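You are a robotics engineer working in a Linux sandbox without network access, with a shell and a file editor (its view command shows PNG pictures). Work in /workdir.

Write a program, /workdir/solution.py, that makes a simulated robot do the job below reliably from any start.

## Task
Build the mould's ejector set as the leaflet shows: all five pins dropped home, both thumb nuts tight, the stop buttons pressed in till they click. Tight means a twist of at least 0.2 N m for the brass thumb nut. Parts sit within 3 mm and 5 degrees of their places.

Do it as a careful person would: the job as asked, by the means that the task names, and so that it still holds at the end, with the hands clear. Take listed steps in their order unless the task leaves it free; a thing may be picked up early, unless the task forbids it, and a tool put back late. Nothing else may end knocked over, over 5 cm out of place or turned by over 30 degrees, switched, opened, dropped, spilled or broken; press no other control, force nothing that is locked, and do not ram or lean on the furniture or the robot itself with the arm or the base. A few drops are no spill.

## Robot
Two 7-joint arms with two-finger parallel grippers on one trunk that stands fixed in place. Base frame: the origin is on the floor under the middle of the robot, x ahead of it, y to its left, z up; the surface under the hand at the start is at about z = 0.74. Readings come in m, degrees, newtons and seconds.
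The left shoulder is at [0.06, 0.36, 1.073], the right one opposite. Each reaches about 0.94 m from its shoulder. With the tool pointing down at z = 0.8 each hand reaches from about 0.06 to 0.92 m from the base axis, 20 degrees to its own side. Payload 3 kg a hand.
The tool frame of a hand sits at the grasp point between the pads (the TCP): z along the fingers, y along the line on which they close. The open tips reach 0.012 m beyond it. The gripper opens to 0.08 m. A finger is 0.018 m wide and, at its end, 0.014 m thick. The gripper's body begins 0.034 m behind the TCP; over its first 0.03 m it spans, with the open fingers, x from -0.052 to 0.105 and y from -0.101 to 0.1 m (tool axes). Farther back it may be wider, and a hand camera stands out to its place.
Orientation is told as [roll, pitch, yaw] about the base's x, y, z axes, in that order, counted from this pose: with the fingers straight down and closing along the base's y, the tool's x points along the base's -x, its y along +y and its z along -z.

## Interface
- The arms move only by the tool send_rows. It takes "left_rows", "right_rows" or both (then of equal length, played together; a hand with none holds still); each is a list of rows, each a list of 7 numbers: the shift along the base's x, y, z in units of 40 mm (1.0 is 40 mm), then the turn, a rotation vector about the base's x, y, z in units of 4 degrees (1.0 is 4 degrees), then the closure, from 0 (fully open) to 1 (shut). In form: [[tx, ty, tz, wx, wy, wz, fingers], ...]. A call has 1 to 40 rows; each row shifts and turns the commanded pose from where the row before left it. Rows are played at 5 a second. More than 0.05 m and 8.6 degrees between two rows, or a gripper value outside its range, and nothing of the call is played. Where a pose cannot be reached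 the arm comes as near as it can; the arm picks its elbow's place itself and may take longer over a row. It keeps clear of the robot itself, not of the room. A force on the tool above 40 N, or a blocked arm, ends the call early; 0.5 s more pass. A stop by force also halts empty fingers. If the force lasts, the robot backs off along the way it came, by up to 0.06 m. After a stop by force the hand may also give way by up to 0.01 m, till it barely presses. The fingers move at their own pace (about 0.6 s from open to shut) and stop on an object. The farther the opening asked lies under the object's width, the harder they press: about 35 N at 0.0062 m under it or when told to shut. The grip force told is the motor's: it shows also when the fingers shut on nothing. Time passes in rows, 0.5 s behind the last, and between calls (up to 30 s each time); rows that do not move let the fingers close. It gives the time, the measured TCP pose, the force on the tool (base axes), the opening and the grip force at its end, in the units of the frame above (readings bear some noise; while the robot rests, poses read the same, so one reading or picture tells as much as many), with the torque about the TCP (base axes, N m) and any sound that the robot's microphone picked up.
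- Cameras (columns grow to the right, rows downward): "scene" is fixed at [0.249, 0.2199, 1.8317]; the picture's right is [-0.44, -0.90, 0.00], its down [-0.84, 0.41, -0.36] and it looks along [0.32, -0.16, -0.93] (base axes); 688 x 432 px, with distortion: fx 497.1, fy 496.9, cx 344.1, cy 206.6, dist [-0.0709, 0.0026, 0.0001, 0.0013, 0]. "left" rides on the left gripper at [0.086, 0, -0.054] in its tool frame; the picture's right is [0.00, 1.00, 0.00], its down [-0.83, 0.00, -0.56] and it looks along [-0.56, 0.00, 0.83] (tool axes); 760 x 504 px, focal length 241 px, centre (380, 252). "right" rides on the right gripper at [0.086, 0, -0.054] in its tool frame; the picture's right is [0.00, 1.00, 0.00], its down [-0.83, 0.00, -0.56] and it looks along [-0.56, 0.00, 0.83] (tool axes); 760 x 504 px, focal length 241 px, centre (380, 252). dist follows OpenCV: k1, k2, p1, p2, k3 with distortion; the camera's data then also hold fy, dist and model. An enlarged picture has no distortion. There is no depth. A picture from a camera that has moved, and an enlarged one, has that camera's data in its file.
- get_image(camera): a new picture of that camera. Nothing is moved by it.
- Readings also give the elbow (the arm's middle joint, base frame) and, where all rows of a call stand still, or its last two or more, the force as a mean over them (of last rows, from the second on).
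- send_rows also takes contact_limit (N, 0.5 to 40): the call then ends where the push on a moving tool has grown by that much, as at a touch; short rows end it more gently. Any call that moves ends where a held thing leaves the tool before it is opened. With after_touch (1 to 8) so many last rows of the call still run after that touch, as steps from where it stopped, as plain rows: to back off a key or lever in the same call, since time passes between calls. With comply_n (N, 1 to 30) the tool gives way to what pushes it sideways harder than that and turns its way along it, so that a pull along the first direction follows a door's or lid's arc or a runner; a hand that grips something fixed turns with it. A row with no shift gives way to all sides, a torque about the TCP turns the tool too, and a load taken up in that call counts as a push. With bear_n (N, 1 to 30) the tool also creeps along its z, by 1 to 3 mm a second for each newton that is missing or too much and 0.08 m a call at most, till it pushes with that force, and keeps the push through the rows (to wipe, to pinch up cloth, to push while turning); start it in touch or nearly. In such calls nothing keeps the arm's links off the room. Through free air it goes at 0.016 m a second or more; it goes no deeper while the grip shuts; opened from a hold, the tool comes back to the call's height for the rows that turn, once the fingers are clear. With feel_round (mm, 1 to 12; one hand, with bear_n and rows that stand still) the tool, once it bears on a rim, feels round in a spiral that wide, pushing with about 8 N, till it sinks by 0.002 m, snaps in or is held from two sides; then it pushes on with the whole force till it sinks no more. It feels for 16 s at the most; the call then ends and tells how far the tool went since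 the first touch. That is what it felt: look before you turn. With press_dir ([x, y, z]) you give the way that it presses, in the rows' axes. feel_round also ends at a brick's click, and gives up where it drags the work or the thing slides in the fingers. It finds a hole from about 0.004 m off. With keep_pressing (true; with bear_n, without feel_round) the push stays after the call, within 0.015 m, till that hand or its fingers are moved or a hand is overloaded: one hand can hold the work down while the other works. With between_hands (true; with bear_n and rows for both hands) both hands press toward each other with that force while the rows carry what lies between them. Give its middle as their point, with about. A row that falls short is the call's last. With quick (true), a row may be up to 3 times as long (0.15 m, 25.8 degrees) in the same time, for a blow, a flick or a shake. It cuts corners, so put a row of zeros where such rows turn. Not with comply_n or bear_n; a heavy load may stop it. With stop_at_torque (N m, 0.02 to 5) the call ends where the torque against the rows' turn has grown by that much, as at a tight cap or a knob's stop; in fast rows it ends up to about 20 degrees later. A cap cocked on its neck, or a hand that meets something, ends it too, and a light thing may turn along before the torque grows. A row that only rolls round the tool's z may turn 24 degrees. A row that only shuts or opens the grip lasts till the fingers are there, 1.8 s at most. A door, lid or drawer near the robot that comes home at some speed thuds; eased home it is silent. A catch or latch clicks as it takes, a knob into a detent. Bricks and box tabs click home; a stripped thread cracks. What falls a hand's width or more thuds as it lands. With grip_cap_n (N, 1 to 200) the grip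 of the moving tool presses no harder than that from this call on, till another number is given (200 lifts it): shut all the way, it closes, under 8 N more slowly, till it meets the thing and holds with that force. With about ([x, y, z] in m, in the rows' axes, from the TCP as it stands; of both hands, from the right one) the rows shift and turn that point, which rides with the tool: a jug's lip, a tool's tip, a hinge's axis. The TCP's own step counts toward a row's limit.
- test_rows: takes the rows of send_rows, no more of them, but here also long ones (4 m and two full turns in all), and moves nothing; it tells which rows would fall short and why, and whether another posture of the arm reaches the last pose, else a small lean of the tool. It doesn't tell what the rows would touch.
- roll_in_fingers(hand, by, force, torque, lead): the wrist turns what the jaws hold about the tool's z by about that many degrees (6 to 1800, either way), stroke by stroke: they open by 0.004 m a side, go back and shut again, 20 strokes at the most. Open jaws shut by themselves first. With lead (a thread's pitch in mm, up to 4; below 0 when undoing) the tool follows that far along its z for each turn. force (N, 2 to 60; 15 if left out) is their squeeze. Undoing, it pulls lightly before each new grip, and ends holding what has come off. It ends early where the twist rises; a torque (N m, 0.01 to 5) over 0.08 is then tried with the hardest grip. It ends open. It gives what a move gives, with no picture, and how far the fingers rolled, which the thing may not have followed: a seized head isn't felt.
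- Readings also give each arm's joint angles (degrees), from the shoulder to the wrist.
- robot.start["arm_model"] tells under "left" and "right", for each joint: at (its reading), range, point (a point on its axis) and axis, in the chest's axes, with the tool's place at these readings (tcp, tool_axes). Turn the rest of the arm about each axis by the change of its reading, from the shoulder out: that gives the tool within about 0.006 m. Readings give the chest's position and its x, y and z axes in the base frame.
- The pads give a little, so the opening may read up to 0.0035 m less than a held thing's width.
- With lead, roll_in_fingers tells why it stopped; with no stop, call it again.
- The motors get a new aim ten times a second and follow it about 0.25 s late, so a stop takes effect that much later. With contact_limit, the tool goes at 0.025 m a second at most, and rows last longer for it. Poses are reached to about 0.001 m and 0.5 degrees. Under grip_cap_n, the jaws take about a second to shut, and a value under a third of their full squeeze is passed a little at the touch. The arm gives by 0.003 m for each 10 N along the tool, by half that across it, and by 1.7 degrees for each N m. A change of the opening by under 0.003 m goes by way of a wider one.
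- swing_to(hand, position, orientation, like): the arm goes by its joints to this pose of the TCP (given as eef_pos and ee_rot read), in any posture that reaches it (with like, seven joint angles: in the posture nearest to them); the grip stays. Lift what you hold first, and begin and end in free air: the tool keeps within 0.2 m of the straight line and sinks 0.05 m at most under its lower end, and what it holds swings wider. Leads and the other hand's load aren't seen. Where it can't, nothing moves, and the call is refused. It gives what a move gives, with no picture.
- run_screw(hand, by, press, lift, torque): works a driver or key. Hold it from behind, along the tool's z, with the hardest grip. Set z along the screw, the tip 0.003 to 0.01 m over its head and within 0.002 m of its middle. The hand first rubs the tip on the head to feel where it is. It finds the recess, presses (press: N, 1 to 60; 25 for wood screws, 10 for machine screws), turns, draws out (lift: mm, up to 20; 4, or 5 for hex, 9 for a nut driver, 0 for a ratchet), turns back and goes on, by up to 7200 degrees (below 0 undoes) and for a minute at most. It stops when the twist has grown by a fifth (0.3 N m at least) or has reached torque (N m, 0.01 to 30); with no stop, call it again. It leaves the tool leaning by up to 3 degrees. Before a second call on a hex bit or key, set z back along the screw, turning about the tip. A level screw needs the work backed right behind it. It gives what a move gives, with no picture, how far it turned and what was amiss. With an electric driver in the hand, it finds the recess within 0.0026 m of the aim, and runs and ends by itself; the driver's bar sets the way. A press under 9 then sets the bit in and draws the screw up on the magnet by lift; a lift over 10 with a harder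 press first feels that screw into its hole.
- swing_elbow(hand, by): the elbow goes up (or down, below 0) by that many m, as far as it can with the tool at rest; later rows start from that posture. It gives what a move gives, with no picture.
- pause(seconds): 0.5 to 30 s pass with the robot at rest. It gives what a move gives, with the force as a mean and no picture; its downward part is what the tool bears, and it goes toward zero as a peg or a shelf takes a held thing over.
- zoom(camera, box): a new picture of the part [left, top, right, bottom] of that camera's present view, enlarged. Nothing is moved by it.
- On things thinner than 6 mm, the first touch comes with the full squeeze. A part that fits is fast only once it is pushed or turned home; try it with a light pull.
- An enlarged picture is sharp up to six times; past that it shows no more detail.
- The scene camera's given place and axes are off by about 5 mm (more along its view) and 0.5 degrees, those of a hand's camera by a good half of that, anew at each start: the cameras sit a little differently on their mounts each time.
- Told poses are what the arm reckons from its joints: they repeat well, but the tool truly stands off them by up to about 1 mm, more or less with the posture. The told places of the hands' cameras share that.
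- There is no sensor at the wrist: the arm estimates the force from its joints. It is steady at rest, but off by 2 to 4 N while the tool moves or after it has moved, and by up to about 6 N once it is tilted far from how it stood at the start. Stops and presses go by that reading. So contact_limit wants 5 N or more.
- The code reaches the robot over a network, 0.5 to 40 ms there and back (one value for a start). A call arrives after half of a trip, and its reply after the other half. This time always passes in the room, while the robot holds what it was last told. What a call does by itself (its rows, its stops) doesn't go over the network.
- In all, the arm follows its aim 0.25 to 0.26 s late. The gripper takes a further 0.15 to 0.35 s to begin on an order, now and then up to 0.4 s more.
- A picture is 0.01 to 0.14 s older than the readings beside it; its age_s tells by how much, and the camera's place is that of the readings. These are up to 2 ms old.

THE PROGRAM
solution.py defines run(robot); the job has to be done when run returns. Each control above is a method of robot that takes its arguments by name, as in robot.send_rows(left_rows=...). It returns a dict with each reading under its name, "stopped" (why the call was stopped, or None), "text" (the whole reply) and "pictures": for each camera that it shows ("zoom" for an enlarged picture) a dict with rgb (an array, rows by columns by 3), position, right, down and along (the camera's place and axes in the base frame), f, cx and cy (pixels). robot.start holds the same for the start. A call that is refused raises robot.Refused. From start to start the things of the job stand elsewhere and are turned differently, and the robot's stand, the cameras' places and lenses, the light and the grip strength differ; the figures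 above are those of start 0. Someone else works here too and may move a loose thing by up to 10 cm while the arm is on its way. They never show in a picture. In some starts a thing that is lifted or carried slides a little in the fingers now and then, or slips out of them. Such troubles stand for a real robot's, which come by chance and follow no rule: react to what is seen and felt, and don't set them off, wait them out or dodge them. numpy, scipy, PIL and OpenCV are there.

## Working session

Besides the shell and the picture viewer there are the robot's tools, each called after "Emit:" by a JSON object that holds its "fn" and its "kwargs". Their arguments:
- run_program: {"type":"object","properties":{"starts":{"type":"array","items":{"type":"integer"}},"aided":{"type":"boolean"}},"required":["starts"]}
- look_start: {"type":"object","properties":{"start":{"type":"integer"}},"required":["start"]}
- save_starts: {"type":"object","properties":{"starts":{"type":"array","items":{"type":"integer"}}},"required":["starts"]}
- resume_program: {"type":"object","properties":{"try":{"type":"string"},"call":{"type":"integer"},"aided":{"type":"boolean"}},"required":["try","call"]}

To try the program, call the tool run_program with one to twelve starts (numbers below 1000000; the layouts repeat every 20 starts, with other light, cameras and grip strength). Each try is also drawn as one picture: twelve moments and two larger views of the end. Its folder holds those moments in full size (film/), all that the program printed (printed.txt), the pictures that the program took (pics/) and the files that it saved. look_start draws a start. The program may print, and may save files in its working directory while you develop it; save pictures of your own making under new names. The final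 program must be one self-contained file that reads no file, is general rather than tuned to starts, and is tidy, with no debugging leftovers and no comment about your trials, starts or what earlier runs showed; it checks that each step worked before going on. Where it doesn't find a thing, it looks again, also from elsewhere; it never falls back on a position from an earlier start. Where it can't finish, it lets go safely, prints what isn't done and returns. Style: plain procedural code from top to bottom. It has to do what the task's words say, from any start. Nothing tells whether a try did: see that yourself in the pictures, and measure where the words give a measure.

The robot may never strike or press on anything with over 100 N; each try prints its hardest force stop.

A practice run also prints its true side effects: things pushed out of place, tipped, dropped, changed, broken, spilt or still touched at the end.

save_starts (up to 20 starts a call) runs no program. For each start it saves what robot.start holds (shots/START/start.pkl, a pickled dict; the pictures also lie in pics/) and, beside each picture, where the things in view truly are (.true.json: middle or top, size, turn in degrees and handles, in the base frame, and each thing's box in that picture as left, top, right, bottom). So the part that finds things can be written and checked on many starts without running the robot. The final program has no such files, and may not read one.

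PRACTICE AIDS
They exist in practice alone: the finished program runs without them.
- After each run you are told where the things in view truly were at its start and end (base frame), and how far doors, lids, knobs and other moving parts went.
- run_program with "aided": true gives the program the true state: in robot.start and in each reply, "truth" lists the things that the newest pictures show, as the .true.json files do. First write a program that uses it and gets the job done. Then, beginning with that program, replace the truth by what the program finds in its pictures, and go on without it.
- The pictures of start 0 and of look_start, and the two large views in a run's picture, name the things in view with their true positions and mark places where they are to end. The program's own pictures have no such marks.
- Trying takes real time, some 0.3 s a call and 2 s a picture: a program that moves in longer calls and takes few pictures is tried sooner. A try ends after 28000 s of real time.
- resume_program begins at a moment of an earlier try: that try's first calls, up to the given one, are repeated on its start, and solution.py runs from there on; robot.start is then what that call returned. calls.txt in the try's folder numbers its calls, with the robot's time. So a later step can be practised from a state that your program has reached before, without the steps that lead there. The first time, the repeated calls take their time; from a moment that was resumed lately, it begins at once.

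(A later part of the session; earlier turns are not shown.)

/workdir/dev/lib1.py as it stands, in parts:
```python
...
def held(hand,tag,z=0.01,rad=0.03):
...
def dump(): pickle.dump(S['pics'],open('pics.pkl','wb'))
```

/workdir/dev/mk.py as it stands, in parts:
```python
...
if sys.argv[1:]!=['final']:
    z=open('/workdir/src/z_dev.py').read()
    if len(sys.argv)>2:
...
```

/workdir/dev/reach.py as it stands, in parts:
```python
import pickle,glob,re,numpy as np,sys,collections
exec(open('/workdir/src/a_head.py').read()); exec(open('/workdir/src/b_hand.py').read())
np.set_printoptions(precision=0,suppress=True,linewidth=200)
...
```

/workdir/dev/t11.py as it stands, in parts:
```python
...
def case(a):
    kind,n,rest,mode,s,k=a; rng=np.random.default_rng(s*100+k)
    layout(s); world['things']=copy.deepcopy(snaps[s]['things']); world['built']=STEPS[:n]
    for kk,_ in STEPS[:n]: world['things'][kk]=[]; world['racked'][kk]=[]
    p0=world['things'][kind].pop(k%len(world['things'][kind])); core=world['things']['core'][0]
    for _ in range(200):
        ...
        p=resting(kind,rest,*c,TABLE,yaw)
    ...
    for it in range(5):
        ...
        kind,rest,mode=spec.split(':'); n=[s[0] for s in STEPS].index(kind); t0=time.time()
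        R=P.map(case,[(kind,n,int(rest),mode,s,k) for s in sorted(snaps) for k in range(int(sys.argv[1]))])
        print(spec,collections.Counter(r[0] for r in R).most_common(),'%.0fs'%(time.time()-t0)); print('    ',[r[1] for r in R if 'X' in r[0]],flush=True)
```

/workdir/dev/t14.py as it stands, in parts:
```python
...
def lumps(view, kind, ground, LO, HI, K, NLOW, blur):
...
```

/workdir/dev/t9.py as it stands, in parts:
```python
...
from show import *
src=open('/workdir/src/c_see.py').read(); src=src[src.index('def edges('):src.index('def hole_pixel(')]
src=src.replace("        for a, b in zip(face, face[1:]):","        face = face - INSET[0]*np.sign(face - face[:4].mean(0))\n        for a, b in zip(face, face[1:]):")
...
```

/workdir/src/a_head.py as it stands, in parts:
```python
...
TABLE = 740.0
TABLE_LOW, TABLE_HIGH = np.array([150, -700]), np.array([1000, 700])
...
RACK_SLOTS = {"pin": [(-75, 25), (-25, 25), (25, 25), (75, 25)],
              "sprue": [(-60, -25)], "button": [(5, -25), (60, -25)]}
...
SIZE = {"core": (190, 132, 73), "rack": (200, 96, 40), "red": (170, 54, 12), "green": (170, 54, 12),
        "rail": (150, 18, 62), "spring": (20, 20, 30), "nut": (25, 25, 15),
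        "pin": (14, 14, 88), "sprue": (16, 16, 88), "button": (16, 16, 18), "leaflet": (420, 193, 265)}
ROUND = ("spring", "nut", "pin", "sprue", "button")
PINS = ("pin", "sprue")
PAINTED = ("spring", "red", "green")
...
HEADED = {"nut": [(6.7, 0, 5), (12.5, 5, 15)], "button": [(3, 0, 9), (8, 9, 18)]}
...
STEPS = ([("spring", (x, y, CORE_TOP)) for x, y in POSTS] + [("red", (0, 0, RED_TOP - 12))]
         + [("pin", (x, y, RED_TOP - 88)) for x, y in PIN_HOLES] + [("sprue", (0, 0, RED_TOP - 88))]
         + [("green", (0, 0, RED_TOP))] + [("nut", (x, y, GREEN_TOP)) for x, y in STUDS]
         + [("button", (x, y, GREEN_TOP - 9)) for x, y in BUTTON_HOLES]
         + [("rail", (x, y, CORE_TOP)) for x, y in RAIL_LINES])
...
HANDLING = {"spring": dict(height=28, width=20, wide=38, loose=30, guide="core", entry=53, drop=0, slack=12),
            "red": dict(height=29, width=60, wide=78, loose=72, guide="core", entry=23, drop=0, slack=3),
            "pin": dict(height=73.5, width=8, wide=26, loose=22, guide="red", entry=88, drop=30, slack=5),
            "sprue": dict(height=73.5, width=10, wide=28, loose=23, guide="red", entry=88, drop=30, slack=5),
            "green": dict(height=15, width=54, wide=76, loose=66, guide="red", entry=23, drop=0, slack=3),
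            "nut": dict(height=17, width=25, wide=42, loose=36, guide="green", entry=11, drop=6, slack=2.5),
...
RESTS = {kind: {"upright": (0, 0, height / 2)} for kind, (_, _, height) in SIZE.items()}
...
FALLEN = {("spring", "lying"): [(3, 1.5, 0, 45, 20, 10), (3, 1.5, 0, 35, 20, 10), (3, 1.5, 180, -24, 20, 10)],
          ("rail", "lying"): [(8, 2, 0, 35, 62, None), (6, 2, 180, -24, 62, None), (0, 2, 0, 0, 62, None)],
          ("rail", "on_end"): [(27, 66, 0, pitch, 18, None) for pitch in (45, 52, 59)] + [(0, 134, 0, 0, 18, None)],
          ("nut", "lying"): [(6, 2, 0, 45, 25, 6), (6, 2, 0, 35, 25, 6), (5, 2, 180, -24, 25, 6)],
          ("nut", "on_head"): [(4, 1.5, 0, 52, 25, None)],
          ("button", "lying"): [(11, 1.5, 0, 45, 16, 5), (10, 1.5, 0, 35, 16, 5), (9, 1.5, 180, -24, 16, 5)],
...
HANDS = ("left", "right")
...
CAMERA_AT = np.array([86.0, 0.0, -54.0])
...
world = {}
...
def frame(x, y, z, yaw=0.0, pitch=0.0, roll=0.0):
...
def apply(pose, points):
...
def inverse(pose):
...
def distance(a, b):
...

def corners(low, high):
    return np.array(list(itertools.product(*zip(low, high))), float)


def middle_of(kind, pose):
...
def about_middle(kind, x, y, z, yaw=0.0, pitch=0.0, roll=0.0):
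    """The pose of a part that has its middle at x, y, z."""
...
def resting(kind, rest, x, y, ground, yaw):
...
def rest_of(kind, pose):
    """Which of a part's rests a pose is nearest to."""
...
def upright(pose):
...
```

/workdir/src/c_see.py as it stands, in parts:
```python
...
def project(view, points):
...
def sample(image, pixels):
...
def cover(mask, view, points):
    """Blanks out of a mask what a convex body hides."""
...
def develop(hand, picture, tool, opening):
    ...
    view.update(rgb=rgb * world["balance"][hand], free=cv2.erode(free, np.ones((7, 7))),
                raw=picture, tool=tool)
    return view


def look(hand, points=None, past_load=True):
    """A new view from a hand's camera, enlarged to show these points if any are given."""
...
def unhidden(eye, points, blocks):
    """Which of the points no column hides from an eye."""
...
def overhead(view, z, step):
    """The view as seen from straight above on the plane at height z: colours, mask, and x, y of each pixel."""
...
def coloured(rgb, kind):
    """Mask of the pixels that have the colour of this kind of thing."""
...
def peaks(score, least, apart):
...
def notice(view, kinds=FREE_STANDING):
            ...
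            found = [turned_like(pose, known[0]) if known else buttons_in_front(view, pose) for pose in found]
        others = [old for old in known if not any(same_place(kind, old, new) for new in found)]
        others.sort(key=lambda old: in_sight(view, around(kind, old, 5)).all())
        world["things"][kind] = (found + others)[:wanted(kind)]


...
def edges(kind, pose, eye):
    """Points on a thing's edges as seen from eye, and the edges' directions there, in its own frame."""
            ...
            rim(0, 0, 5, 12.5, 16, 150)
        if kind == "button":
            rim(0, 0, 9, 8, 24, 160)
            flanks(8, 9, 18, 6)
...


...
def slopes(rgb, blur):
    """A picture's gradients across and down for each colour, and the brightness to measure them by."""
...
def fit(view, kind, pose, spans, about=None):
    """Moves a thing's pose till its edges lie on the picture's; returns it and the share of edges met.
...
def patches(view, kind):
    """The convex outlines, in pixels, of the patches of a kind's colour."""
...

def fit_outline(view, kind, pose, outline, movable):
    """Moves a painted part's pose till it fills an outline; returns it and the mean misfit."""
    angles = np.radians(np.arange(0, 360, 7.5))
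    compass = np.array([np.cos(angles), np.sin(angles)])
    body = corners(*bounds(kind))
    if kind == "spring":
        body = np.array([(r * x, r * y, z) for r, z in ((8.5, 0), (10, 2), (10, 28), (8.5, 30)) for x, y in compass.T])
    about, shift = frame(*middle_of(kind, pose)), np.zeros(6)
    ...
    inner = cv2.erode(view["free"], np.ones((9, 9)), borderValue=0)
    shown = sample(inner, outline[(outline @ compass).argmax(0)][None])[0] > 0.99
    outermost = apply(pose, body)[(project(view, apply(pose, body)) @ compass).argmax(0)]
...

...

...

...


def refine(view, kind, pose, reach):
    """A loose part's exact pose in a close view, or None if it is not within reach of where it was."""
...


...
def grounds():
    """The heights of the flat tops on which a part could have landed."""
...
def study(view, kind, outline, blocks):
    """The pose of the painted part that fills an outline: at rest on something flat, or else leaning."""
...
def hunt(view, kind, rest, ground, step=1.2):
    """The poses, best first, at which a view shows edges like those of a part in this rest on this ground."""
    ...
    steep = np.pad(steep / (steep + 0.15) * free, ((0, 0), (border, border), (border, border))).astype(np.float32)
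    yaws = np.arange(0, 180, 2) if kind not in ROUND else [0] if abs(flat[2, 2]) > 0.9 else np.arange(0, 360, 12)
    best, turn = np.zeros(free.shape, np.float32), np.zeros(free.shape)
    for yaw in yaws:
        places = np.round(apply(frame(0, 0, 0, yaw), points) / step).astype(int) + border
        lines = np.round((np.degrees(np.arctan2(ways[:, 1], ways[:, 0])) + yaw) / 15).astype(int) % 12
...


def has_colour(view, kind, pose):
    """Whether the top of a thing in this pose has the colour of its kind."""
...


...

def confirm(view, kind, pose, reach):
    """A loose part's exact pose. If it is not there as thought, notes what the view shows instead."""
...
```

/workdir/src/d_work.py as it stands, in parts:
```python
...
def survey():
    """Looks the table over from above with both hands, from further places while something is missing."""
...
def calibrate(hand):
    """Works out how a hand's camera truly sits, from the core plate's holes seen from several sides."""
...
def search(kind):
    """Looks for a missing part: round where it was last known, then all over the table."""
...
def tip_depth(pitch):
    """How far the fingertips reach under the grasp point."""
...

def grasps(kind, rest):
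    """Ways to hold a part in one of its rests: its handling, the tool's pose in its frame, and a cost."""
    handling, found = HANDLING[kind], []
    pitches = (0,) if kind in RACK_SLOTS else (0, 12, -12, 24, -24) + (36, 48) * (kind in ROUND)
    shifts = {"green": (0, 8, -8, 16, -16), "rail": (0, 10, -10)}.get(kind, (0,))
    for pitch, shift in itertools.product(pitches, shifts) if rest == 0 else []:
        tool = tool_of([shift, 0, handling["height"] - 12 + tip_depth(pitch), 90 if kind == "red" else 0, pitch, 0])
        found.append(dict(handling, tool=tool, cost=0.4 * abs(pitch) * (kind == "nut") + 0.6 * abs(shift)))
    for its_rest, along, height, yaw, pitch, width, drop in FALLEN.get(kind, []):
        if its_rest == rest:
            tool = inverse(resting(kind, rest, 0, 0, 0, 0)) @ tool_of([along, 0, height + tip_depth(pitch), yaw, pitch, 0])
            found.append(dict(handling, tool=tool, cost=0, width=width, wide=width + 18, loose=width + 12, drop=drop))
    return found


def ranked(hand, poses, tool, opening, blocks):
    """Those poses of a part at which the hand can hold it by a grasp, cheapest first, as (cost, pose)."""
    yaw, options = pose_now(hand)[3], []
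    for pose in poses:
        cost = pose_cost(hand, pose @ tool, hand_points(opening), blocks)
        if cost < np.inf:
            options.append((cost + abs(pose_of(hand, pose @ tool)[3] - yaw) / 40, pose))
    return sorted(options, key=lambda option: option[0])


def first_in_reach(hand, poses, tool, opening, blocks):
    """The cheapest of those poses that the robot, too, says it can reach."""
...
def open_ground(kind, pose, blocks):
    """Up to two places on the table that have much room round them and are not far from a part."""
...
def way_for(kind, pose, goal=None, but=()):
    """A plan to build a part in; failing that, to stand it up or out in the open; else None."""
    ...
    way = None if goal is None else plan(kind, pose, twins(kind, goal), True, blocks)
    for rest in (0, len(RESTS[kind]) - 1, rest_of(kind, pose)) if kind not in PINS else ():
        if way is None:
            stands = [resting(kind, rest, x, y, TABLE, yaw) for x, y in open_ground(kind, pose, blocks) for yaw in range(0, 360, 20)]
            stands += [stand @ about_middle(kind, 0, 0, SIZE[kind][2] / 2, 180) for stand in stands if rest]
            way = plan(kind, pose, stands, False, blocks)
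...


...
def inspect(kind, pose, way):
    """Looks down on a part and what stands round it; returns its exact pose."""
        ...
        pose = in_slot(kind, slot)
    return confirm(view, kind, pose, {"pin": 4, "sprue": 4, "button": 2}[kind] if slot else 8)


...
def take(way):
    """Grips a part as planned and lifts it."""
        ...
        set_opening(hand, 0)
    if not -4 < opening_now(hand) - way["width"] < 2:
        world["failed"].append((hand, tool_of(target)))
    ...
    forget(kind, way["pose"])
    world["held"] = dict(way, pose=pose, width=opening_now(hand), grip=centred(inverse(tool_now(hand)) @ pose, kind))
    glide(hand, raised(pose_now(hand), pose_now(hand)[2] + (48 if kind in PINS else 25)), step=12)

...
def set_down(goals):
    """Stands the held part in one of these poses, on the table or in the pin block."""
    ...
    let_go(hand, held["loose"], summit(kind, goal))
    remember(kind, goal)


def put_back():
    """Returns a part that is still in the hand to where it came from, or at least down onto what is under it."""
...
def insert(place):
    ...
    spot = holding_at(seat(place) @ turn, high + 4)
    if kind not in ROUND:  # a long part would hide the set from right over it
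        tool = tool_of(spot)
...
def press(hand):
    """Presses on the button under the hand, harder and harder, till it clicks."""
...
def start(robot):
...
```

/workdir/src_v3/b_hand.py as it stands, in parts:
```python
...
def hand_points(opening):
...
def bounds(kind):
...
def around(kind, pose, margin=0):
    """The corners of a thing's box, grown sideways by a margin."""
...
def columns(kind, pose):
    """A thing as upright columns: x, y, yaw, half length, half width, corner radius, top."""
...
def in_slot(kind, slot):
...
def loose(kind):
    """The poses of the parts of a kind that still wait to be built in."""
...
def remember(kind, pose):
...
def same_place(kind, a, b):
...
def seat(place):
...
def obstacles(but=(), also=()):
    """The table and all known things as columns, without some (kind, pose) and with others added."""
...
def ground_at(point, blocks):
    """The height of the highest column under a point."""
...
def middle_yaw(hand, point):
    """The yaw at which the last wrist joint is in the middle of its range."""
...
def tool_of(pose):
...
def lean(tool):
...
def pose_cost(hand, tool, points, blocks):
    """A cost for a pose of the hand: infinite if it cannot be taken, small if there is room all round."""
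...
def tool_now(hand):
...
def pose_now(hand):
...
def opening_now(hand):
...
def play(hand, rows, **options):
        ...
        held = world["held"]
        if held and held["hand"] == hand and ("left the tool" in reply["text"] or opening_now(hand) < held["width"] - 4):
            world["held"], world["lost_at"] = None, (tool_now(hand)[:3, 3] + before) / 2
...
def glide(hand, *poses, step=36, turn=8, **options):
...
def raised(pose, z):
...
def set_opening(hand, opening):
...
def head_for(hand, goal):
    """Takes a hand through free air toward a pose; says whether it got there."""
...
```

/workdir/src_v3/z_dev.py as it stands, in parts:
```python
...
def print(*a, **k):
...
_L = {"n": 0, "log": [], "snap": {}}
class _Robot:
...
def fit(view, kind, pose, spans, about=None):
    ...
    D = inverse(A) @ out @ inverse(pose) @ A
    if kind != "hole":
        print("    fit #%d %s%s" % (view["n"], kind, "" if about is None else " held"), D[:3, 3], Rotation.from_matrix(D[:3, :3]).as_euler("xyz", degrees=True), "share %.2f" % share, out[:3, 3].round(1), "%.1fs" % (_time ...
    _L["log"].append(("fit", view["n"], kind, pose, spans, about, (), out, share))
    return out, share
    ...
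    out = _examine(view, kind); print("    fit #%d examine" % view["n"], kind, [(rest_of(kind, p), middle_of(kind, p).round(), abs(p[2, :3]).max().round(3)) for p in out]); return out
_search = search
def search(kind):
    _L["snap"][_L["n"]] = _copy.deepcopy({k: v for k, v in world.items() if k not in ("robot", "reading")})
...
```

```bash
cd /workdir && python3 - <<'E'
def sub(s,a,b):
    assert s.count(a)==1,(s.count(a),a); return s.replace(a,b)
p='src/c_see.py'; s=open(p).read()
s=sub(s,"                raw=picture, tool=tool)","                raw=picture, tool=tool, hand=hand)")
s=sub(s,'''        others = [old for old in known if not any(same_place(kind, old, new) for new in found)]
''','''        found = [new for new in found if all(upright(old) for old in known if same_place(kind, old, new))]
        others = [old for old in known if not any(same_place(kind, old, new) for new in found)]
''')
s=sub(s,"    yaws = np.arange(0, 180, 2) if kind not in ROUND else [0] if abs(flat[2, 2]) > 0.9 else np.arange(0, 360, 12)\n","")
s=sub(s,"    for yaw in yaws:\n        places = np.round","    for yaw in range(0, 180, 2):\n        places = np.round")
a=s.index("def has_colour"); b=s.index("def confirm")
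s=s[:a]+'''def lumps(view, kind, ground):
    """Points over a ground that have edges all round them at a nut's or button's radius, as (score, point)."""
    rgb, free, grid = overhead(view, ground + 8, 1.0)
    across, down, level = slopes(rgb, 1.0)
    radius, sides = SIZE[kind][0] // 2, []
    for cos, sin in compass(16).T.tolist():
        outward = across * cos + down * sin
        steep = np.linalg.norm(np.maximum(outward, 0) if kind == "button" else outward, axis=2) / level * free
        steep = np.max([np.roll(steep, (-round(r * sin), -round(r * cos)), (0, 1))
                        for r in range(radius * 7 // 8, radius + 4)], axis=0)
        sides.append(steep / (steep + 0.3))
    score = cv2.GaussianBlur(np.sort(sides, axis=0)[:8].mean(0), (0, 0), 1.0)
    return [(score[i, j], np.array([*grid[i, j], ground + 8])) for i, j in peaks(score, 0.4, 15)]


def identify(hand, kind, point):
    """The pose of the nut or button at one of those points, from an enlarged picture; None if there is none."""
    view, options = look(hand, point + corners([-22] * 3, [22] * 3)), []
    for rest in ("upright", "on_head", "lying", "leaning")[:len(RESTS[kind]) - 1]:
        turns = rest in ("lying", "leaning")
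        guesses = [resting(kind, rest, point[0], point[1], point[2] - 8, yaw) for yaw in range(0, 360, 30 if turns else 360)]
        pose, _ = max((fit(view, kind, pose, (8, 8, 0, 20 * turns, 0, 0)) for pose in guesses), key=lambda option: option[1])
        options.append(fit(view, kind, pose, (1.5, 1.5, 0, 5 * turns, 0, 0)))
    pose, share = max(options, key=lambda option: option[1])
    return pose if share > 0.5 and has_colour(view, kind, pose) else None


def has_colour(view, kind, pose):
    """Whether the top of a thing in this pose has the colour of its kind."""
    rim = apply(pose, edges(kind, pose, middle_of(kind, pose) + (0, 0, 1e4))[0])
    return coloured(sample(view["rgb"], project(view, [0.7 * rim + 0.3 * rim.mean(0)])), kind).mean() > 0.55


def examine(view, kind):
    """The exact poses of the parts of a kind that lie loose in a close view, however and on whatever."""
    blocks = obstacles(but=[(kind, pose) for pose in loose(kind)])
    if kind in PAINTED:
        view = dict(view, free=view["free"].copy())
        for name, place in world["built"]:
            if name == kind:
                cover(view["free"], view, around(kind, seat(place)))
        options = [study(view, kind, outline, blocks) for outline in patches(view, kind)]
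    else:
        rough = [in_slot(kind, slot) for slot in RACK_SLOTS.get(kind, []) if world["things"]["rack"]]
        for ground, rest in itertools.product(grounds(), RESTS[kind]) if kind == "rail" else []:
            rough += [pose for pose in hunt(view, kind, rest, ground) if (rest != "on_end" or ground == TABLE)
                      and abs(ground_at(middle_of(kind, pose), blocks) - ground) < 2]
        fits = [fit(view, kind, pose, (3, 3, 0, 0 if kind in ROUND else 2, 0, 0)) for pose in rough if has_colour(view, kind, pose)]
        options = [pose for pose, share in sorted(fits, key=lambda option: -option[1]) if share > (0.5 if kind in ROUND else 0.8)]
    if kind in HEADED:
        spots = sorted((spot for ground in grounds() for spot in lumps(view, kind, ground)), key=lambda spot: -spot[0])
        spots = [point for _, point in spots if abs(ground_at(point, blocks) + 8 - point[2]) < 2
                 and unhidden(view["at"], point + (0, 0, 5), blocks).all() and has_colour(view, kind, about_middle(kind, *point))]
        options += [identify(view["hand"], kind, point) for point in spots[:3]]
    found = []
    for pose in options:
        if pose is None or (pose[:2, 3] < TABLE_LOW).any() or (pose[:2, 3] > TABLE_HIGH).any():
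            continue
        if unhidden(view["at"], middle_of(kind, pose) + (0, 0, 5), blocks).all():
            found.append(pose)
            blocks = np.r_[blocks, columns(kind, frame(0, 0, 20) @ pose)]
    return found


'''+s[b:]
s=sub(s,'''    angles = np.radians(np.arange(0, 360, 7.5))
    compass = np.array([np.cos(angles), np.sin(angles)])
    body = corners(*bounds(kind))
''','''    ways, body = compass(48), corners(*bounds(kind))
''')
a=s.index("def fit_outline"); b=s.index("def refine")
s=s[:a]+s[a:b].replace("compass.T","ways.T").replace("@ compass","@ ways")+s[b:]
open(p,'w').write(s)

p='src/a_head.py'; s=open(p).read()
s=sub(s,'''def corners(low, high):''','''def compass(count):
    """So many directions all round, as columns."""
    angles = np.arange(count) * 2 * np.pi / count
    return np.array([np.cos(angles), np.sin(angles)])


def corners(low, high):''')
open(p,'w').write(s)

p='src/b_hand.py'; s=open(p).read()
s=sub(s,'opening_now(hand) < held["width"] - 4)','opening_now(hand) < held["least"] - 1)')
open(p,'w').write(s)

p='src/d_work.py'; s=open(p).read()
a=s.index("def grasps("); b=s.index("def ranked(")
s=s[:a]+'''def grasps(kind, rest):
    """Ways to hold a part in one of its rests: its handling, the tool's pose in its frame, and a cost."""
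    handling, found = HANDLING[kind], []
    if rest == "upright":
        pitches = (0,) if kind in PINS else (0, 12, -12, 24, -24) + (36, 48) * (kind in ROUND)
        shifts = {"green": (0, 8, -8, 16, -16), "rail": (0, 10, -10)}.get(kind, (0,))
        for pitch, shift in itertools.product(pitches, shifts):
            tool = tool_of([shift, 0, handling["height"] - 12 + tip_depth(pitch), 90 * (kind == "red"), pitch, 0])
            cost = {"nut": 0.4, "button": 4}.get(kind, 0) * abs(pitch) + 0.6 * abs(shift)
            found.append(dict(handling, tool=tool, cost=cost, least=handling["width"] - 4))
        return found
    flat = inverse(resting(kind, rest, 0, 0, 0, 0))
    for along, height, yaw, pitch, width, drop in FALLEN.get((kind, rest), []):
        tool = flat @ tool_of([along, 0, height + tip_depth(pitch), yaw, pitch, 0])
        found.append(dict(handling, tool=tool, cost=0, width=width, least=width - 4, wide=width + 18, loose=width + 12,
                          drop=drop, slack=min(handling["slack"], (handling["entry"] - (drop or 0)) / 2)))
    if kind in ROUND:  # where it is hemmed in, any hold will do to bring it into the open
        width = np.hypot(*SIZE[kind][1:])
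        for yaw, pitch in itertools.product(range(0, 360, 360 if rest == "on_head" else 30), (0, 25, 45)):
            tool = flat @ tool_of([0, 0, 1.5 + tip_depth(pitch), yaw, pitch, 0])
            found.append(dict(handling, tool=tool, cost=10 + 20 * (yaw % 90 > 0), width=width, least=4,
                              wide=width + 10, loose=width + 10, drop=None))
    return found


'''+s[b:]
s=sub(s,'''    for rest in (0, len(RESTS[kind]) - 1, rest_of(kind, pose)) if kind not in PINS else ():
        if way is None:
''','''    for rest in ("upright", "on_end", "tipping", rest_of(kind, pose)) if kind not in PINS else ():
        if way is None and rest in RESTS[kind]:
''')
s=sub(s,"for stand in stands if rest]",'for stand in stands if rest != "upright"]')
s=sub(s,'''    if not -4 < opening_now(hand) - way["width"] < 2:''','''    if not way["least"] < opening_now(hand) < way["width"] + 2:''')
s=sub(s,'''dict(way, pose=pose, width=opening_now(hand), grip=''','''dict(way, pose=pose, grip=''')
s=sub(s,'''    remember(kind, goal)


def put_back''','''    world["lost_at"] = middle_of(kind, goal)
    if upright(goal) or kind not in ROUND:  # else it may roll, and has to be looked for
        remember(kind, goal)


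def put_back''')
s=sub(s,'''    if kind not in ROUND:  # a long part''','''    spot[2] += max(place[2] + 80 - apply(tool_of(spot), CAMERA_AT)[2], 0)
    if kind not in ROUND:  # a long part''')
s=sub(s,'''            if kind == "button":
                press(held["hand"])''','''            if kind == "button" and lean(tool_now(held["hand"])) < 5:
                press(held["hand"])''')
s=sub(s,'''    return confirm(view, kind, pose, {"pin": 4, "sprue": 4, "button": 2}[kind] if slot else 8)''','''    return confirm(view, kind, pose, 8 if not slot else 4 if kind in PINS else 2)''')
open(p,'w').write(s)

p='src/z_dev.py'; s=open(p).read()
s=sub(s,'''    if kind != "hole":
''','''    if kind != "hole" and not _L.get("quiet"):
''')
s=sub(s,'''    _L["log"].append(("fit",''','''    if not _L.get("quiet"): _L["log"].append(("fit",''')
s=sub(s,'''_search = search
''','''_identify = identify
def identify(hand, kind, point):
    _L["quiet"] = True; out = _identify(hand, kind, point); _L["quiet"] = False
    _L["log"].append(("identify", _L["n"], kind, point, out, _copy.deepcopy({k: v for k, v in world.items() if k not in ("robot", "reading")})))
    print("    fit #%d identify" % _L["n"], kind, point.round(), None if out is None else (rest_of(kind, out), middle_of(kind, out).round())); return out
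_search = search
''')
open(p,'w').write(s)
E
cat > dev/x_btn.py <<'E'

# ---- experiment: buttons and nuts are let fall again and again, found and taken
def _truth(R, hand, kind):
    return [(t["centre"], t["yaw"], t["tilt"]) for t in R.get_image(camera=hand)["truth"] if kind in t["name"]]
def run(robot):
    R = _Robot(robot); start(R)
    try:
        survey()
        for hand in HANDS: calibrate(hand)
        rng = np.random.default_rng(int(abs(world["things"]["core"][0][0, 3]) * 100) + 5)
        core = world["things"]["core"][0][:3, 3]
        world["built"] = []
        for kind in ("button", "nut"):
            place = [p for k, p in STEPS if k == kind][0]
            other = max(loose(kind), key=lambda p: distance(p[:, 3], core))
            drops = 0
            for _ in range(9):
                try:
                    if len(loose(kind)) < 2: search(kind)
                    mine = [p for p in loose(kind) if not same_place(kind, p, other)]
                    if not mine: print("LOST", kind); break
                    if drops >= 3 and upright(mine[0]): break
                    pose = inspect(kind, mine[0], way_for(kind, mine[0], seat(place)))
                    way = way_for(kind, pose, seat(place))
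                    if way is None: print("NO WAY", kind, rest_of(kind, pose)); break
                    take(way); hand = way["hand"]
                    print("HELD", kind, rest_of(kind, pose), "aside " + rest_of(kind, way["goals"][0]) if way["goals"] else "for seat", "w %.1f" % opening_now(hand))
                    if way["goals"]:
                        set_down(way["goals"]); continue
                    blocks = obstacles()
                    spots = open_ground("green", frame(*core), blocks); q = spots[int(rng.integers(len(spots)))]
                    for _ in range(50):
                        goal = np.array([*q, TABLE + rng.uniform(45, 70), middle_yaw(hand, q) + rng.uniform(-60, 60), rng.choice([0, 60]) if not upright(pose) else rng.uniform(45, 66), 0])
                        if pose_cost(hand, tool_of(goal), hand_points(40), blocks) < 200: break
                    head_for(hand, goal); world["held"] = None; set_opening(hand, 45); world["lost_at"] = np.array([*q, TABLE]); drops += 1
                    glide(hand, raised(pose_now(hand), TABLE + 120))
                    if drops > 3: break
                except Mishap as m:
                    print("mishap", m)
                    if world["held"]: put_back()
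    except Exception:
        print(_tb.format_exc())
    _pk.dump(_L, open("log.pkl", "wb"))
E
python3 dev/mk.py && cat dev/x_btn.py >> solution.py && python3 -c "compile(open('solution.py').read(),'s','exec')"; sed -i 's/kind,n,rest,mode,s,k=a;/kind,n,rest,mode,s,k=a;/; s/int(rest),mode/rest,mode/; s/.r%d.%rest_of(kind,goal)/rest_of(kind,goal)/' dev/t11.py; time python3 dev/t11.py 1 button:lying:d 2>&1 | tail -5; time python3 dev/t11.py 1 nut:lying:d nut:on_head:d spring:lying:d
```

```text
    return self._map_async(func, iterable, mapstar, chunksize).get()
           ~~~~~~~~~~~~~~~~~~~~~~~~~~~~~~~~~~~~~~~~~~~~~~~~~~~~~~~^^
    raise self._value
ZeroDivisionError: integer modulo by zero
nut:lying:d [('tipping tipping tipping tipping tipping', 6), ('lying in', 5), ('X', 4), ('in', 4), ('lying tipping tipping tipping tipping', 1)] 54s
     [(0, 0, 13, (542, -43)), (3, 0, 12, (551, -184)), (11, 0, 18, (498, -86)), (13, 0, 14, (643, -198))]
nut:on_head:d [('tipping tipping tipping tipping tipping', 15), ('X', 3), ('on_head tipping tipping tipping tipping', 2)] 50s
     [(0, 0, 10, (542, -43)), (3, 0, 12, (551, -184)), (13, 0, 9, (643, -198))]
spring:lying:d [('lying in', 10), ('in', 9), ('X', 1)] 34s
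     [(7, 0, 21, (610, -270))]
real	0m0.517s
user	0m0.617s
sys	0m0.079s

real	2m18.526s
user	4m29.817s
sys	0m0.138s
```

Emit:
{"fn": "run_program", "kwargs": {"starts": [0,1,2,3,4,5,6,7,8,9,10,11], "aided": true}}

```text
start 0: the program ran to its end; ended at 319 s after 221 calls; force stops 0; side effects: none; picture: runs/032_start0/film.png
truly, at the start (base frame, m): mould core plate middle [0.511, 0.082, 0.803], turned 122.0 degrees; ejector pin middle [0.566, -0.092, 0.79], turned -81.0 degrees; ejector pin middle [0.573, -0.142, 0.79], turned -81.0 degrees; ejector pin middle [0.581, -0.191, 0.79], turned -81.0 degrees; ejector pin middle [0.588, -0.241, 0.79], turned -81.0 degrees; bronze sprue pin middle [0.518, -0.115, 0.79], turned -81.0 degrees; die spring middle [0.683, -0.048, 0.755], turned 60.0 degrees; spacer rail middle [0.503, 0.483, 0.771], turned -62.0 degrees; die spring middle [0.703, -0.101, 0.755], turned -18.0 degrees; spacer rail middle [0.715, 0.192, 0.771], turned -27.0 degrees; red retainer plate middle [0.498, 0.258, 0.757], turned -8.0 degrees; green back plate middle [0.682, 0.388, 0.746], turned 94.0 degrees; brass thumb nut middle [0.724, 0.082, 0.747], turned -55.0 degrees; black stop button middle [0.528, -0.179, 0.78], turned -81.0 degrees; brass thumb nut middle [0.666, -0.326, 0.747], turned -84.0 degrees; black stop button middle [0.536, -0.233, 0.78], turned -81.0 degrees
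truly, at the end (base frame, m): mould core plate middle [0.511, 0.082, 0.803], turned 122.0 degrees; ejector pin middle [0.566, -0.092, 0.79], turned -81.0 degrees; ejector pin middle [0.573, -0.142, 0.79], turned -81.0 degrees; ejector pin middle [0.581, -0.191, 0.79], turned -81.0 degrees; ejector pin middle [0.588, -0.241, 0.79], turned -81.0 degrees; bronze sprue pin middle [0.518, -0.115, 0.79], turned -81.0 degrees; die spring middle [0.683, -0.048, 0.755], turned 60.0 degrees; spacer rail middle [0.503, 0.483, 0.771], turned -62.0 degrees; die spring middle [0.703, -0.101, 0.755], turned -18.0 degrees; spacer rail middle [0.715, 0.192, 0.771], turned -27.0 degrees; red retainer plate middle [0.498, 0.258, 0.757], turned -8.0 degrees; green back plate middle [0.682, 0.388, 0.746], turned 94.0 degrees; brass thumb nut middle [0.544, -0.184, 0.787], turned -161.0 degrees; black stop button middle [0.784, -0.411, 0.749], turned 10.0 degrees; brass thumb nut middle [0.666, -0.326, 0.747], turned -84.0 degrees; black stop button middle [0.536, -0.233, 0.78], turned -81.0 degrees
#40 HELD button upright for seat w 14.4
#43    search #43 button [ 750. -450.  740.]
#46    found #46 [('upright', array([ 747., -490.,  749.])), ('upright', array([ 538., -233.,  780.]))]
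#56 mishap the fingers did not get hold of the button
#66 mishap the fingers did not get hold of the button
#77 mishap the fingers did not get hold of the button
#91 mishap the fingers did not get hold of the button
#96 mishap the button is not where it was
#96    search #96 button [ 746. -493.  749.]
#99    found #99 [('upright', array([ 781., -412.,  749.])), ('upright', array([ 538., -233.,  780.]))]
#109 mishap the fingers did not get hold of the button
#119 mishap the fingers did not get hold of the button
#129 mishap the fingers did not get hold of the button
#139 HELD nut upright for seat w 24.1
#142    search #142 nut [720.  60. 740.]
#145    found #145 [('upright', array([ 666., -327.,  748.])), ('upright', array([702., 122., 748.]))]
#154 HELD nut upright for seat w 23.8
#157    search #157 nut [ 420. -435.  740.]
#162    found #162 [('upright', array([ 542., -188.,  788.])), ('upright', array([ 667., -327.,  748.]))]
#167 mishap the nut is not where it was
#167    search #167 nut [ 542. -186.  788.]
#171    found #171 [('upright', array([ 666., -327.,  748.])), ('upright', array([ 542., -184.,  788.]))]
#176 mishap the nut is not where it was
#176    search #176 nut [ 542. -185.  788.]
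#180    found #180 [('upright', array([ 666., -327.,  748.])), ('upright', array([ 542., -184.,  788.]))]
#185 mishap the nut is not where it was
#185    search #185 nut [ 542. -185.  788.]
#189    found #189 [('upright', array([ 667., -327.,  748.])), ('upright', array([ 543., -185.,  788.]))]
#194 mishap the nut is not where it was
#194    search #194 nut [ 543. -185.  788.]
#198    found #198 [('upright', array([ 543., -185.,  788.])), ('upright', array([ 667., -327.,  748.]))]
#203 mishap the nut is not where it was
#203    search #203 nut [ 542. -186.  788.]
#207    found #207 [('upright', array([ 542., -185.,  788.])), ('upright', array([ 666., -327.,  748.]))]
#212 mishap the nut is not where it was
#212    search #212 nut [ 542. -186.  788.]
#216    found #216 [('upright', array([ 666., -327.,  748.])), ('upright', array([ 542., -185.,  788.]))]
#221 mishap the nut is not where it was

start 1: the program ran to its end; ended at 255 s after 178 calls; force stops 0; side effects: none; picture: runs/032_start1/film.png
truly, at the start (base frame, m): mould core plate middle [0.461, 0.079, 0.803], turned -51.0 degrees; ejector pin middle [0.647, -0.101, 0.79], turned -92.0 degrees; ejector pin middle [0.645, -0.151, 0.79], turned -92.0 degrees; ejector pin middle [0.644, -0.201, 0.79], turned -92.0 degrees; ejector pin middle [0.643, -0.251, 0.79], turned -92.0 degrees; bronze sprue pin middle [0.597, -0.115, 0.79], turned -92.0 degrees; die spring middle [0.664, 0.014, 0.755], turned -91.0 degrees; spacer rail middle [0.704, 0.476, 0.771], turned -140.0 degrees; die spring middle [0.612, 0.119, 0.755], turned 115.0 degrees; spacer rail middle [0.499, 0.392, 0.771], turned 17.0 degrees; red retainer plate middle [0.679, 0.264, 0.757], turned -96.0 degrees;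 green back plate middle [0.381, 0.321, 0.746], turned -91.0 degrees; brass thumb nut middle [0.504, -0.251, 0.747], turned 149.0 degrees; black stop button middle [0.595, -0.18, 0.78], turned -92.0 degrees; brass thumb nut middle [0.383, -0.097, 0.747], turned -160.0 degrees; black stop button middle [0.593, -0.235, 0.78], turned -92.0 degrees
truly, at the end (base frame, m): mould core plate middle [0.461, 0.079, 0.803], turned -51.0 degrees; ejector pin middle [0.647, -0.101, 0.79], turned -92.0 degrees; ejector pin middle [0.645, -0.151, 0.79], turned -92.0 degrees; ejector pin middle [0.644, -0.201, 0.79], turned -92.0 degrees; ejector pin middle [0.643, -0.251, 0.79], turned -92.0 degrees; bronze sprue pin middle [0.597, -0.115, 0.79], turned -92.0 degrees; die spring middle [0.664, 0.014, 0.755], turned -91.0 degrees; spacer rail middle [0.704, 0.476, 0.771], turned -140.0 degrees; die spring middle [0.612, 0.119, 0.755], turned 115.0 degrees; spacer rail middle [0.499, 0.392, 0.771], turned 17.0 degrees; red retainer plate middle [0.679, 0.264, 0.757], turned -96.0 degrees; green back plate middle [0.381, 0.321, 0.746], turned -91.0 degrees; brass thumb nut middle [0.504, -0.251, 0.747], turned 149.0 degrees; black stop button middle [0.42, -0.363, 0.749], turned 10.0 degrees; brass thumb nut middle [0.727, -0.468, 0.747], turned 67.0 degrees; black stop button middle [0.593, -0.235, 0.78], turned -92.0 degrees
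#37 HELD button upright for seat w 13.9
#40    search #40 button [ 420. -435.  740.]
#43    found #43 [('upright', array([ 418., -365.,  749.])), ('upright', array([ 594., -236.,  780.]))]
#53 mishap the fingers did not get hold of the button
#63 mishap the fingers did not get hold of the button
#74 mishap the fingers did not get hold of the button
#86 mishap the fingers did not get hold of the button
#97 mishap the fingers did not get hold of the button
#107 mishap the fingers did not get hold of the button
#117 mishap the fingers did not get hold of the button
#130 mishap the fingers did not get hold of the button
#139 HELD nut upright for seat w 23.8
#142    search #142 nut [ 600. -450.  740.]
#145    found #145 [('upright', array([ 505., -251.,  748.])), ('upright', array([ 580., -449.,  748.]))]
#154 HELD nut upright for seat w 23.5
#157    search #157 nut [ 735. -450.  740.]
#163    found #163 [('upright', array([ 726., -468.,  748.])), ('upright', array([ 503., -251.,  748.]))]
#172 HELD nut upright for seat w 24.1
#175    search #175 nut [ 735. -450.  740.]
#178    found #178 [('upright', array([ 503., -251.,  748.])), ('upright', array([ 727., -468.,  748.]))]

start 2: the program ran to its end; ended at 387 s after 192 calls; force stops 1, the hardest at 40 N; side effects: none; picture: runs/032_start2/film.png
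truly, at the start (base frame, m): mould core plate middle [0.626, 0.026, 0.803], turned 4.0 degrees; ejector pin middle [0.698, -0.183, 0.79], turned -85.0 degrees; ejector pin middle [0.702, -0.233, 0.79], turned -85.0 degrees; ejector pin middle [0.706, -0.283, 0.79], turned -85.0 degrees; ejector pin middle [0.71, -0.333, 0.79], turned -85.0 degrees; bronze sprue pin middle [0.649, -0.202, 0.79], turned -85.0 degrees; die spring middle [0.527, -0.46, 0.755], turned 27.0 degrees; spacer rail middle [0.608, 0.485, 0.771], turned 42.0 degrees; die spring middle [0.516, -0.256, 0.755], turned -138.0 degrees; spacer rail middle [0.626, 0.267, 0.771], turned 128.0 degrees; red retainer plate middle [0.561, 0.157, 0.757], turned -2.0 degrees; green back plate middle [0.398, 0.211, 0.746], turned -114.0 degrees; brass thumb nut middle [0.534, -0.108, 0.747], turned -173.0 degrees; black stop button middle [0.654, -0.267, 0.78], turned -85.0 degrees; brass thumb nut middle [0.434, -0.13, 0.747], turned 1.0 degrees; black stop button middle [0.659, -0.322, 0.78], turned -85.0 degrees
truly, at the end (base frame, m): mould core plate middle [0.626, 0.026, 0.803], turned 4.0 degrees; ejector pin middle [0.698, -0.183, 0.79], turned -85.0 degrees; ejector pin middle [0.702, -0.233, 0.79], turned -85.0 degrees; ejector pin middle [0.706, -0.283, 0.79], turned -85.0 degrees; ejector pin middle [0.71, -0.333, 0.79], turned -85.0 degrees; bronze sprue pin middle [0.649, -0.202, 0.79], turned -85.0 degrees; die spring middle [0.527, -0.46, 0.755], turned 27.0 degrees; spacer rail middle [0.608, 0.485, 0.771], turned 42.0 degrees; die spring middle [0.516, -0.256, 0.755], turned -138.0 degrees; spacer rail middle [0.626, 0.267, 0.771], turned 128.0 degrees; red retainer plate middle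 [0.561, 0.157, 0.757], turned -2.0 degrees; green back plate middle [0.398, 0.211, 0.746], turned -114.0 degrees; brass thumb nut middle [0.416, -0.015, 0.747], turned -109.0 degrees; black stop button middle [0.641, 0.025, 0.748], turned 28.0 degrees; brass thumb nut middle [0.434, -0.13, 0.747], turned 1.0 degrees; black stop button middle [0.659, -0.322, 0.78], turned -85.0 degrees
#37 HELD button upright for seat w 14.4
#40    search #40 button [750. 375. 740.]
#47    found #47 [('leaning', array([509., 654., 747.])), ('leaning', array([808., 653., 747.])), ('upright', array([ 660., -321.,  780.]))]
#52 mishap the button is not where it was
#57 mishap the button is not where it was
#62 mishap the button is not where it was
#67 mishap the button is not where it was
#72 mishap the button is not where it was
#74 mishap the button is not where it was
#79 mishap the button is not where it was
#85 mishap the button is not where it was
#95 HELD nut upright for seat w 24.2
#98    search #98 nut [420.   0. 740.]
#102    found #102 [('upright', array([ 435., -131.,  748.])), ('upright', array([410., -11., 748.]))]
#111 HELD nut upright for seat w 24.0
#114    search #114 nut [750. 375. 740.]
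#119    found #119 [('upright', array([ 435., -131.,  748.])), ('upright', array([537., 113., 748.])), ('on_head', array([542., 120., 760.]))]
#129 HELD nut upright for seat w 23.5
#132    search #132 nut [420.   0. 740.]
#136    found #136 [('upright', array([ 434., -130.,  748.])), ('lying', array([423.,   6., 752.]))]
#146 HELD nut lying aside tipping w 23.8
#157    search #157 nut [420.   0. 754.]
#161    found #161 [('upright', array([ 434., -131.,  748.])), ('lying', array([417.,  -1., 752.]))]
#171 HELD nut lying aside tipping w 23.8
#171 mishap the right hand cannot reach there
#174    search #174 nut [416.  -0. 778.]
#178    found #178 [('upright', array([ 434., -130.,  748.])), ('lying', array([410.,   3., 752.]))]
#189 HELD nut lying for seat w 24.0

start 3: the program ran to its end; ended at 563 s after 223 calls; force stops 0; side effects: none; picture: runs/032_start3/film.png
truly, at the start (base frame, m): mould core plate middle [0.61, -0.075, 0.803], turned -103.0 degrees; ejector pin middle [0.75, -0.273, 0.79], turned -96.0 degrees; ejector pin middle [0.745, -0.323, 0.79], turned -96.0 degrees; ejector pin middle [0.739, -0.373, 0.79], turned -96.0 degrees; ejector pin middle [0.734, -0.422, 0.79], turned -96.0 degrees; bronze sprue pin middle [0.699, -0.283, 0.79], turned -96.0 degrees; die spring middle [0.505, -0.336, 0.755], turned 126.0 degrees; spacer rail middle [0.483, 0.068, 0.771], turned -6.0 degrees; die spring middle [0.468, -0.066, 0.755], turned -167.0 degrees; spacer rail middle [0.84, 0.395, 0.771], turned 69.0 degrees; red retainer plate middle [0.668, 0.148, 0.757], turned 136.0 degrees; green back plate middle [0.564, 0.453, 0.746], turned 131.0 degrees; brass thumb nut middle [0.453, -0.181, 0.747], turned -118.0 degrees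; black stop button middle [0.692, -0.348, 0.78], turned -96.0 degrees; brass thumb nut middle [0.515, -0.25, 0.747], turned 16.0 degrees; black stop button middle [0.686, -0.402, 0.78], turned -96.0 degrees
truly, at the end (base frame, m): mould core plate middle [0.61, -0.075, 0.803], turned -103.0 degrees; ejector pin middle [0.75, -0.273, 0.79], turned -96.0 degrees; ejector pin middle [0.745, -0.323, 0.79], turned -96.0 degrees; ejector pin middle [0.739, -0.373, 0.79], turned -96.0 degrees; ejector pin middle [0.734, -0.422, 0.79], turned -96.0 degrees; bronze sprue pin middle [0.699, -0.283, 0.79], turned -96.0 degrees; die spring middle [0.505, -0.336, 0.755], turned 126.0 degrees; spacer rail middle [0.483, 0.068, 0.771], turned -6.0 degrees; die spring middle [0.468, -0.066, 0.755], turned -167.0 degrees; spacer rail middle [0.84, 0.395, 0.771], turned 69.0 degrees; red retainer plate middle [0.668, 0.148, 0.757], turned 136.0 degrees; green back plate middle [0.564, 0.453, 0.746], turned 131.0 degrees; brass thumb nut middle [0.101, -0.179, 0.053], turned -58.0 degrees; black stop button middle [0.429, 0.294, 0.749], turned 60.0 degrees; brass thumb nut middle [0.515, -0.25, 0.747], turned 16.0 degrees; black stop button middle [0.686, -0.402, 0.78], turned -96.0 degrees
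#41 HELD button upright for seat w 14.3
#44    search #44 button [435. 285. 740.]
#50    found #50 [('upright', array([430., 296., 749.])), ('leaning', array([369., 223., 747.])), ('lying', array([369., 239., 748.])), ('upright', array([ 687., -403.,  
#60 mishap the fingers did not get hold of the button
#65 mishap the button is not where it was
#70 mishap the button is not where it was
#75 mishap the button is not where it was
#81 mishap the button is not where it was
#86 mishap the button is not where it was
#91 mishap the button is not where it was
#97 mishap the button is not where it was
#106 HELD nut upright for seat w 24.1
#109    search #109 nut [ 420. -450.  740.]
#113    found #113 [('upright', array([ 398., -454.,  748.])), ('upright', array([ 515., -250.,  748.]))]
#122 HELD nut upright for seat w 24.1
#125    search #125 nut [ 420. -180.  740.]
#160    found #160 [('upright', array([ 515., -251.,  748.])), ('lying', array([ 757., -437.,  792.]))]
#165 mishap the nut is not where it was
#165    search #165 nut [ 757. -437.  792.]
#223    found #223 [('upright', array([ 514., -251.,  748.]))]
#223 LOST nut

start 4: the program ran to its end; ended at 223 s after 135 calls; force stops 0; side effects: none; picture: runs/032_start4/film.png
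truly, at the start (base frame, m): mould core plate middle [0.507, 0.014, 0.803], turned 98.0 degrees; ejector pin middle [0.616, -0.163, 0.79], turned -87.0 degrees; ejector pin middle [0.618, -0.213, 0.79], turned -87.0 degrees; ejector pin middle [0.621, -0.263, 0.79], turned -87.0 degrees; ejector pin middle [0.624, -0.313, 0.79], turned -87.0 degrees; bronze sprue pin middle [0.567, -0.18, 0.79], turned -87.0 degrees; die spring middle [0.612, 0.003, 0.755], turned 99.0 degrees; spacer rail middle [0.412, 0.485, 0.771], turned -60.0 degrees; die spring middle [0.495, -0.155, 0.755], turned -146.0 degrees; spacer rail middle [0.696, 0.374, 0.771], turned -23.0 degrees; red retainer plate middle [0.354, 0.071, 0.757], turned -111.0 degrees; green back plate middle [0.601, 0.251, 0.746], turned -170.0 degrees; brass thumb nut middle [0.462, -0.216, 0.747], turned -44.0 degrees; black stop button middle [0.57, -0.245, 0.78], turned -87.0 degrees; brass thumb nut middle [0.373, -0.212, 0.747], turned 62.0 degrees; black stop button middle [0.573, -0.3, 0.78], turned -87.0 degrees
truly, at the end (base frame, m): mould core plate middle [0.507, 0.014, 0.803], turned 98.0 degrees; ejector pin middle [0.616, -0.163, 0.79], turned -87.0 degrees; ejector pin middle [0.618, -0.213, 0.79], turned -87.0 degrees; ejector pin middle [0.621, -0.263, 0.79], turned -87.0 degrees; ejector pin middle [0.624, -0.313, 0.79], turned -87.0 degrees; bronze sprue pin middle [0.567, -0.18, 0.79], turned -87.0 degrees; die spring middle [0.612, 0.003, 0.755], turned 99.0 degrees; spacer rail middle [0.412, 0.485, 0.771], turned -60.0 degrees; die spring middle [0.495, -0.155, 0.755], turned -146.0 degrees; spacer rail middle [0.696, 0.374, 0.771], turned -23.0 degrees; red retainer plate middle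 [0.354, 0.071, 0.757], turned -111.0 degrees; green back plate middle [0.601, 0.251, 0.746], turned -170.0 degrees; brass thumb nut middle [0.739, -0.507, 0.747], turned -114.0 degrees; black stop button middle [0.452, -0.379, 0.747], turned -21.0 degrees; brass thumb nut middle [0.373, -0.212, 0.747], turned 62.0 degrees; black stop button middle [0.573, -0.3, 0.78], turned -87.0 degrees
#38 HELD button upright for seat w 14.4
#41    search #41 button [ 420. -450.  740.]
#44    found #44 [('lying', array([ 412., -456.,  748.])), ('upright', array([ 574., -300.,  780.]))]
#53 HELD button lying for seat w 14.8
#56    search #56 button [ 420. -450.  740.]
#59    found #59 [('lying', array([ 400., -498.,  748.])), ('upright', array([ 574., -300.,  780.]))]
#68 HELD button lying for seat w 14.8
#71    search #71 button [ 750. -450.  740.]
#75    found #75 [('lying', array([ 751., -451.,  748.])), ('leaning', array([ 649., -326.,  747.])), ('upright', array([ 574., -300.,  780.]))]
#84 HELD button lying for seat w 15.0
#97 HELD nut upright for seat w 23.8
#100    search #100 nut [ 420. -450.  740.]
#103    found #103 [('upright', array([ 373., -211.,  748.])), ('upright', array([ 426., -454.,  748.]))]
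#112 HELD nut upright for seat w 24.1
#115    search #115 nut [ 420. -450.  740.]
#118    found #118 [('upright', array([ 373., -211.,  748.])), ('upright', array([ 401., -453.,  748.]))]
#129 HELD nut upright for seat w 23.8
#132    search #132 nut [ 750. -450.  740.]
#135    found #135 [('upright', array([ 373., -211.,  748.])), ('upright', array([ 738., -507.,  748.]))]

start 5: the program ran to its end; ended at 489 s after 257 calls; force stops 1, the hardest at 40 N; side effects: none; picture: runs/032_start5/film.png
truly, at the start (base frame, m): mould core plate middle [0.506, 0.092, 0.803], turned 147.0 degrees; ejector pin middle [0.638, -0.214, 0.79], turned -109.0 degrees; ejector pin middle [0.621, -0.261, 0.79], turned -109.0 degrees; ejector pin middle [0.605, -0.308, 0.79], turned -109.0 degrees; ejector pin middle [0.588, -0.356, 0.79], turned -109.0 degrees; bronze sprue pin middle [0.586, -0.212, 0.79], turned -109.0 degrees; die spring middle [0.404, -0.286, 0.755], turned 76.0 degrees; spacer rail middle [0.528, 0.479, 0.771], turned -176.0 degrees; die spring middle [0.657, -0.11, 0.755], turned -137.0 degrees; spacer rail middle [0.751, 0.426, 0.771], turned -115.0 degrees; red retainer plate middle [0.518, 0.251, 0.757], turned 0.0 degrees; green back plate middle [0.518, 0.343, 0.746], turned -166.0 degrees; brass thumb nut middle [0.409, -0.198, 0.747], turned 122.0 degrees; black stop button middle [0.564, -0.273, 0.78], turned -109.0 degrees; brass thumb nut middle [0.716, 0.02, 0.747], turned -60.0 degrees; black stop button middle [0.546, -0.325, 0.78], turned -109.0 degrees
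truly, at the end (base frame, m): mould core plate middle [0.506, 0.092, 0.803], turned 147.0 degrees; ejector pin middle [0.638, -0.214, 0.79], turned -109.0 degrees; ejector pin middle [0.621, -0.261, 0.79], turned -109.0 degrees; ejector pin middle [0.605, -0.308, 0.79], turned -109.0 degrees; ejector pin middle [0.588, -0.356, 0.79], turned -109.0 degrees; bronze sprue pin middle [0.586, -0.212, 0.79], turned -109.0 degrees; die spring middle [0.404, -0.286, 0.755], turned 76.0 degrees; spacer rail middle [0.528, 0.479, 0.771], turned -176.0 degrees; die spring middle [0.657, -0.11, 0.755], turned -137.0 degrees; spacer rail middle [0.751, 0.426, 0.771], turned -115.0 degrees; red retainer plate middle [0.518, 0.251, 0.757], turned 0.0 degrees; green back plate middle [0.518, 0.343, 0.746], turned -166.0 degrees; brass thumb nut middle [0.409, -0.198, 0.747], turned 122.0 degrees; black stop button middle [0.446, -0.063, 0.749], turned 40.0 degrees; brass thumb nut middle [0.761, -0.431, 0.75], turned 173.0 degrees; black stop button middle [0.546, -0.325, 0.78], turned -109.0 degrees
#37 HELD button upright for seat w 14.1
#40    search #40 button [435. -75. 740.]
#44    found #44 [('lying', array([440., -86., 748.])), ('upright', array([ 547., -325.,  780.]))]
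#53 HELD button lying aside tipping w 14.7
#61    search #61 button [ 420. -420.  750.]
#65    found #65 [('lying', array([ 422., -421.,  748.])), ('upright', array([ 547., -325.,  780.]))]
#75 HELD button lying for seat w 14.8
#78    search #78 button [435. -75. 740.]
#82    found #82 [('on_head', array([ 538., -155.,  749.])), ('upright', array([ 547., -325.,  780.]))]
#91 HELD button on_head aside tipping w 14.4
#98    search #98 button [465. -90. 750.]
#101    found #101 [('lying', array([462., -94., 748.])), ('upright', array([ 547., -325.,  780.]))]
#110 HELD button lying aside tipping w 14.8
#121    search #121 button [ 420. -420.  750.]
#124    found #124 [('lying', array([ 418., -419.,  748.])), ('upright', array([ 547., -325.,  780.]))]
#133 HELD button lying for seat w 14.8
#136    search #136 button [435. -75. 740.]
#139    found #139 [('on_head', array([ 506., -132.,  749.])), ('upright', array([ 547., -325.,  780.]))]
#148 HELD button on_head aside tipping w 14.6
#154    search #154 button [465. -90. 750.]
#158    found #158 [('lying', array([461., -95., 748.])), ('upright', array([ 547., -325.,  780.]))]
#167 HELD button lying aside tipping w 14.7
#173    search #173 button [ 420. -420.  750.]
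#177    found #177 [('lying', array([ 421., -422.,  748.])), ('upright', array([ 547., -325.,  780.]))]
#191 HELD button lying for seat w 14.8
#204 HELD nut upright for seat w 24.2
#207    search #207 nut [ 750. -450.  740.]
#225    found #225 [('upright', array([ 409., -199.,  748.])), ('upright', array([644., -38., 748.]))]
#234 HELD nut upright for seat w 23.5
#237    search #237 nut [ 750. -450.  740.]
#241    found #241 [('upright', array([ 409., -199.,  748.])), ('upright', array([ 741., -468.,  748.]))]
#250 HELD nut upright for seat w 23.5
#253    search #253 nut [ 750. -450.  740.]
#257    found #257 [('upright', array([ 763., -431.,  748.])), ('upright', array([ 409., -199.,  748.]))]

start 6: the program ran to its end; ended at 295 s after 139 calls; force stops 0; side effects: none; picture: runs/032_start6/film.png
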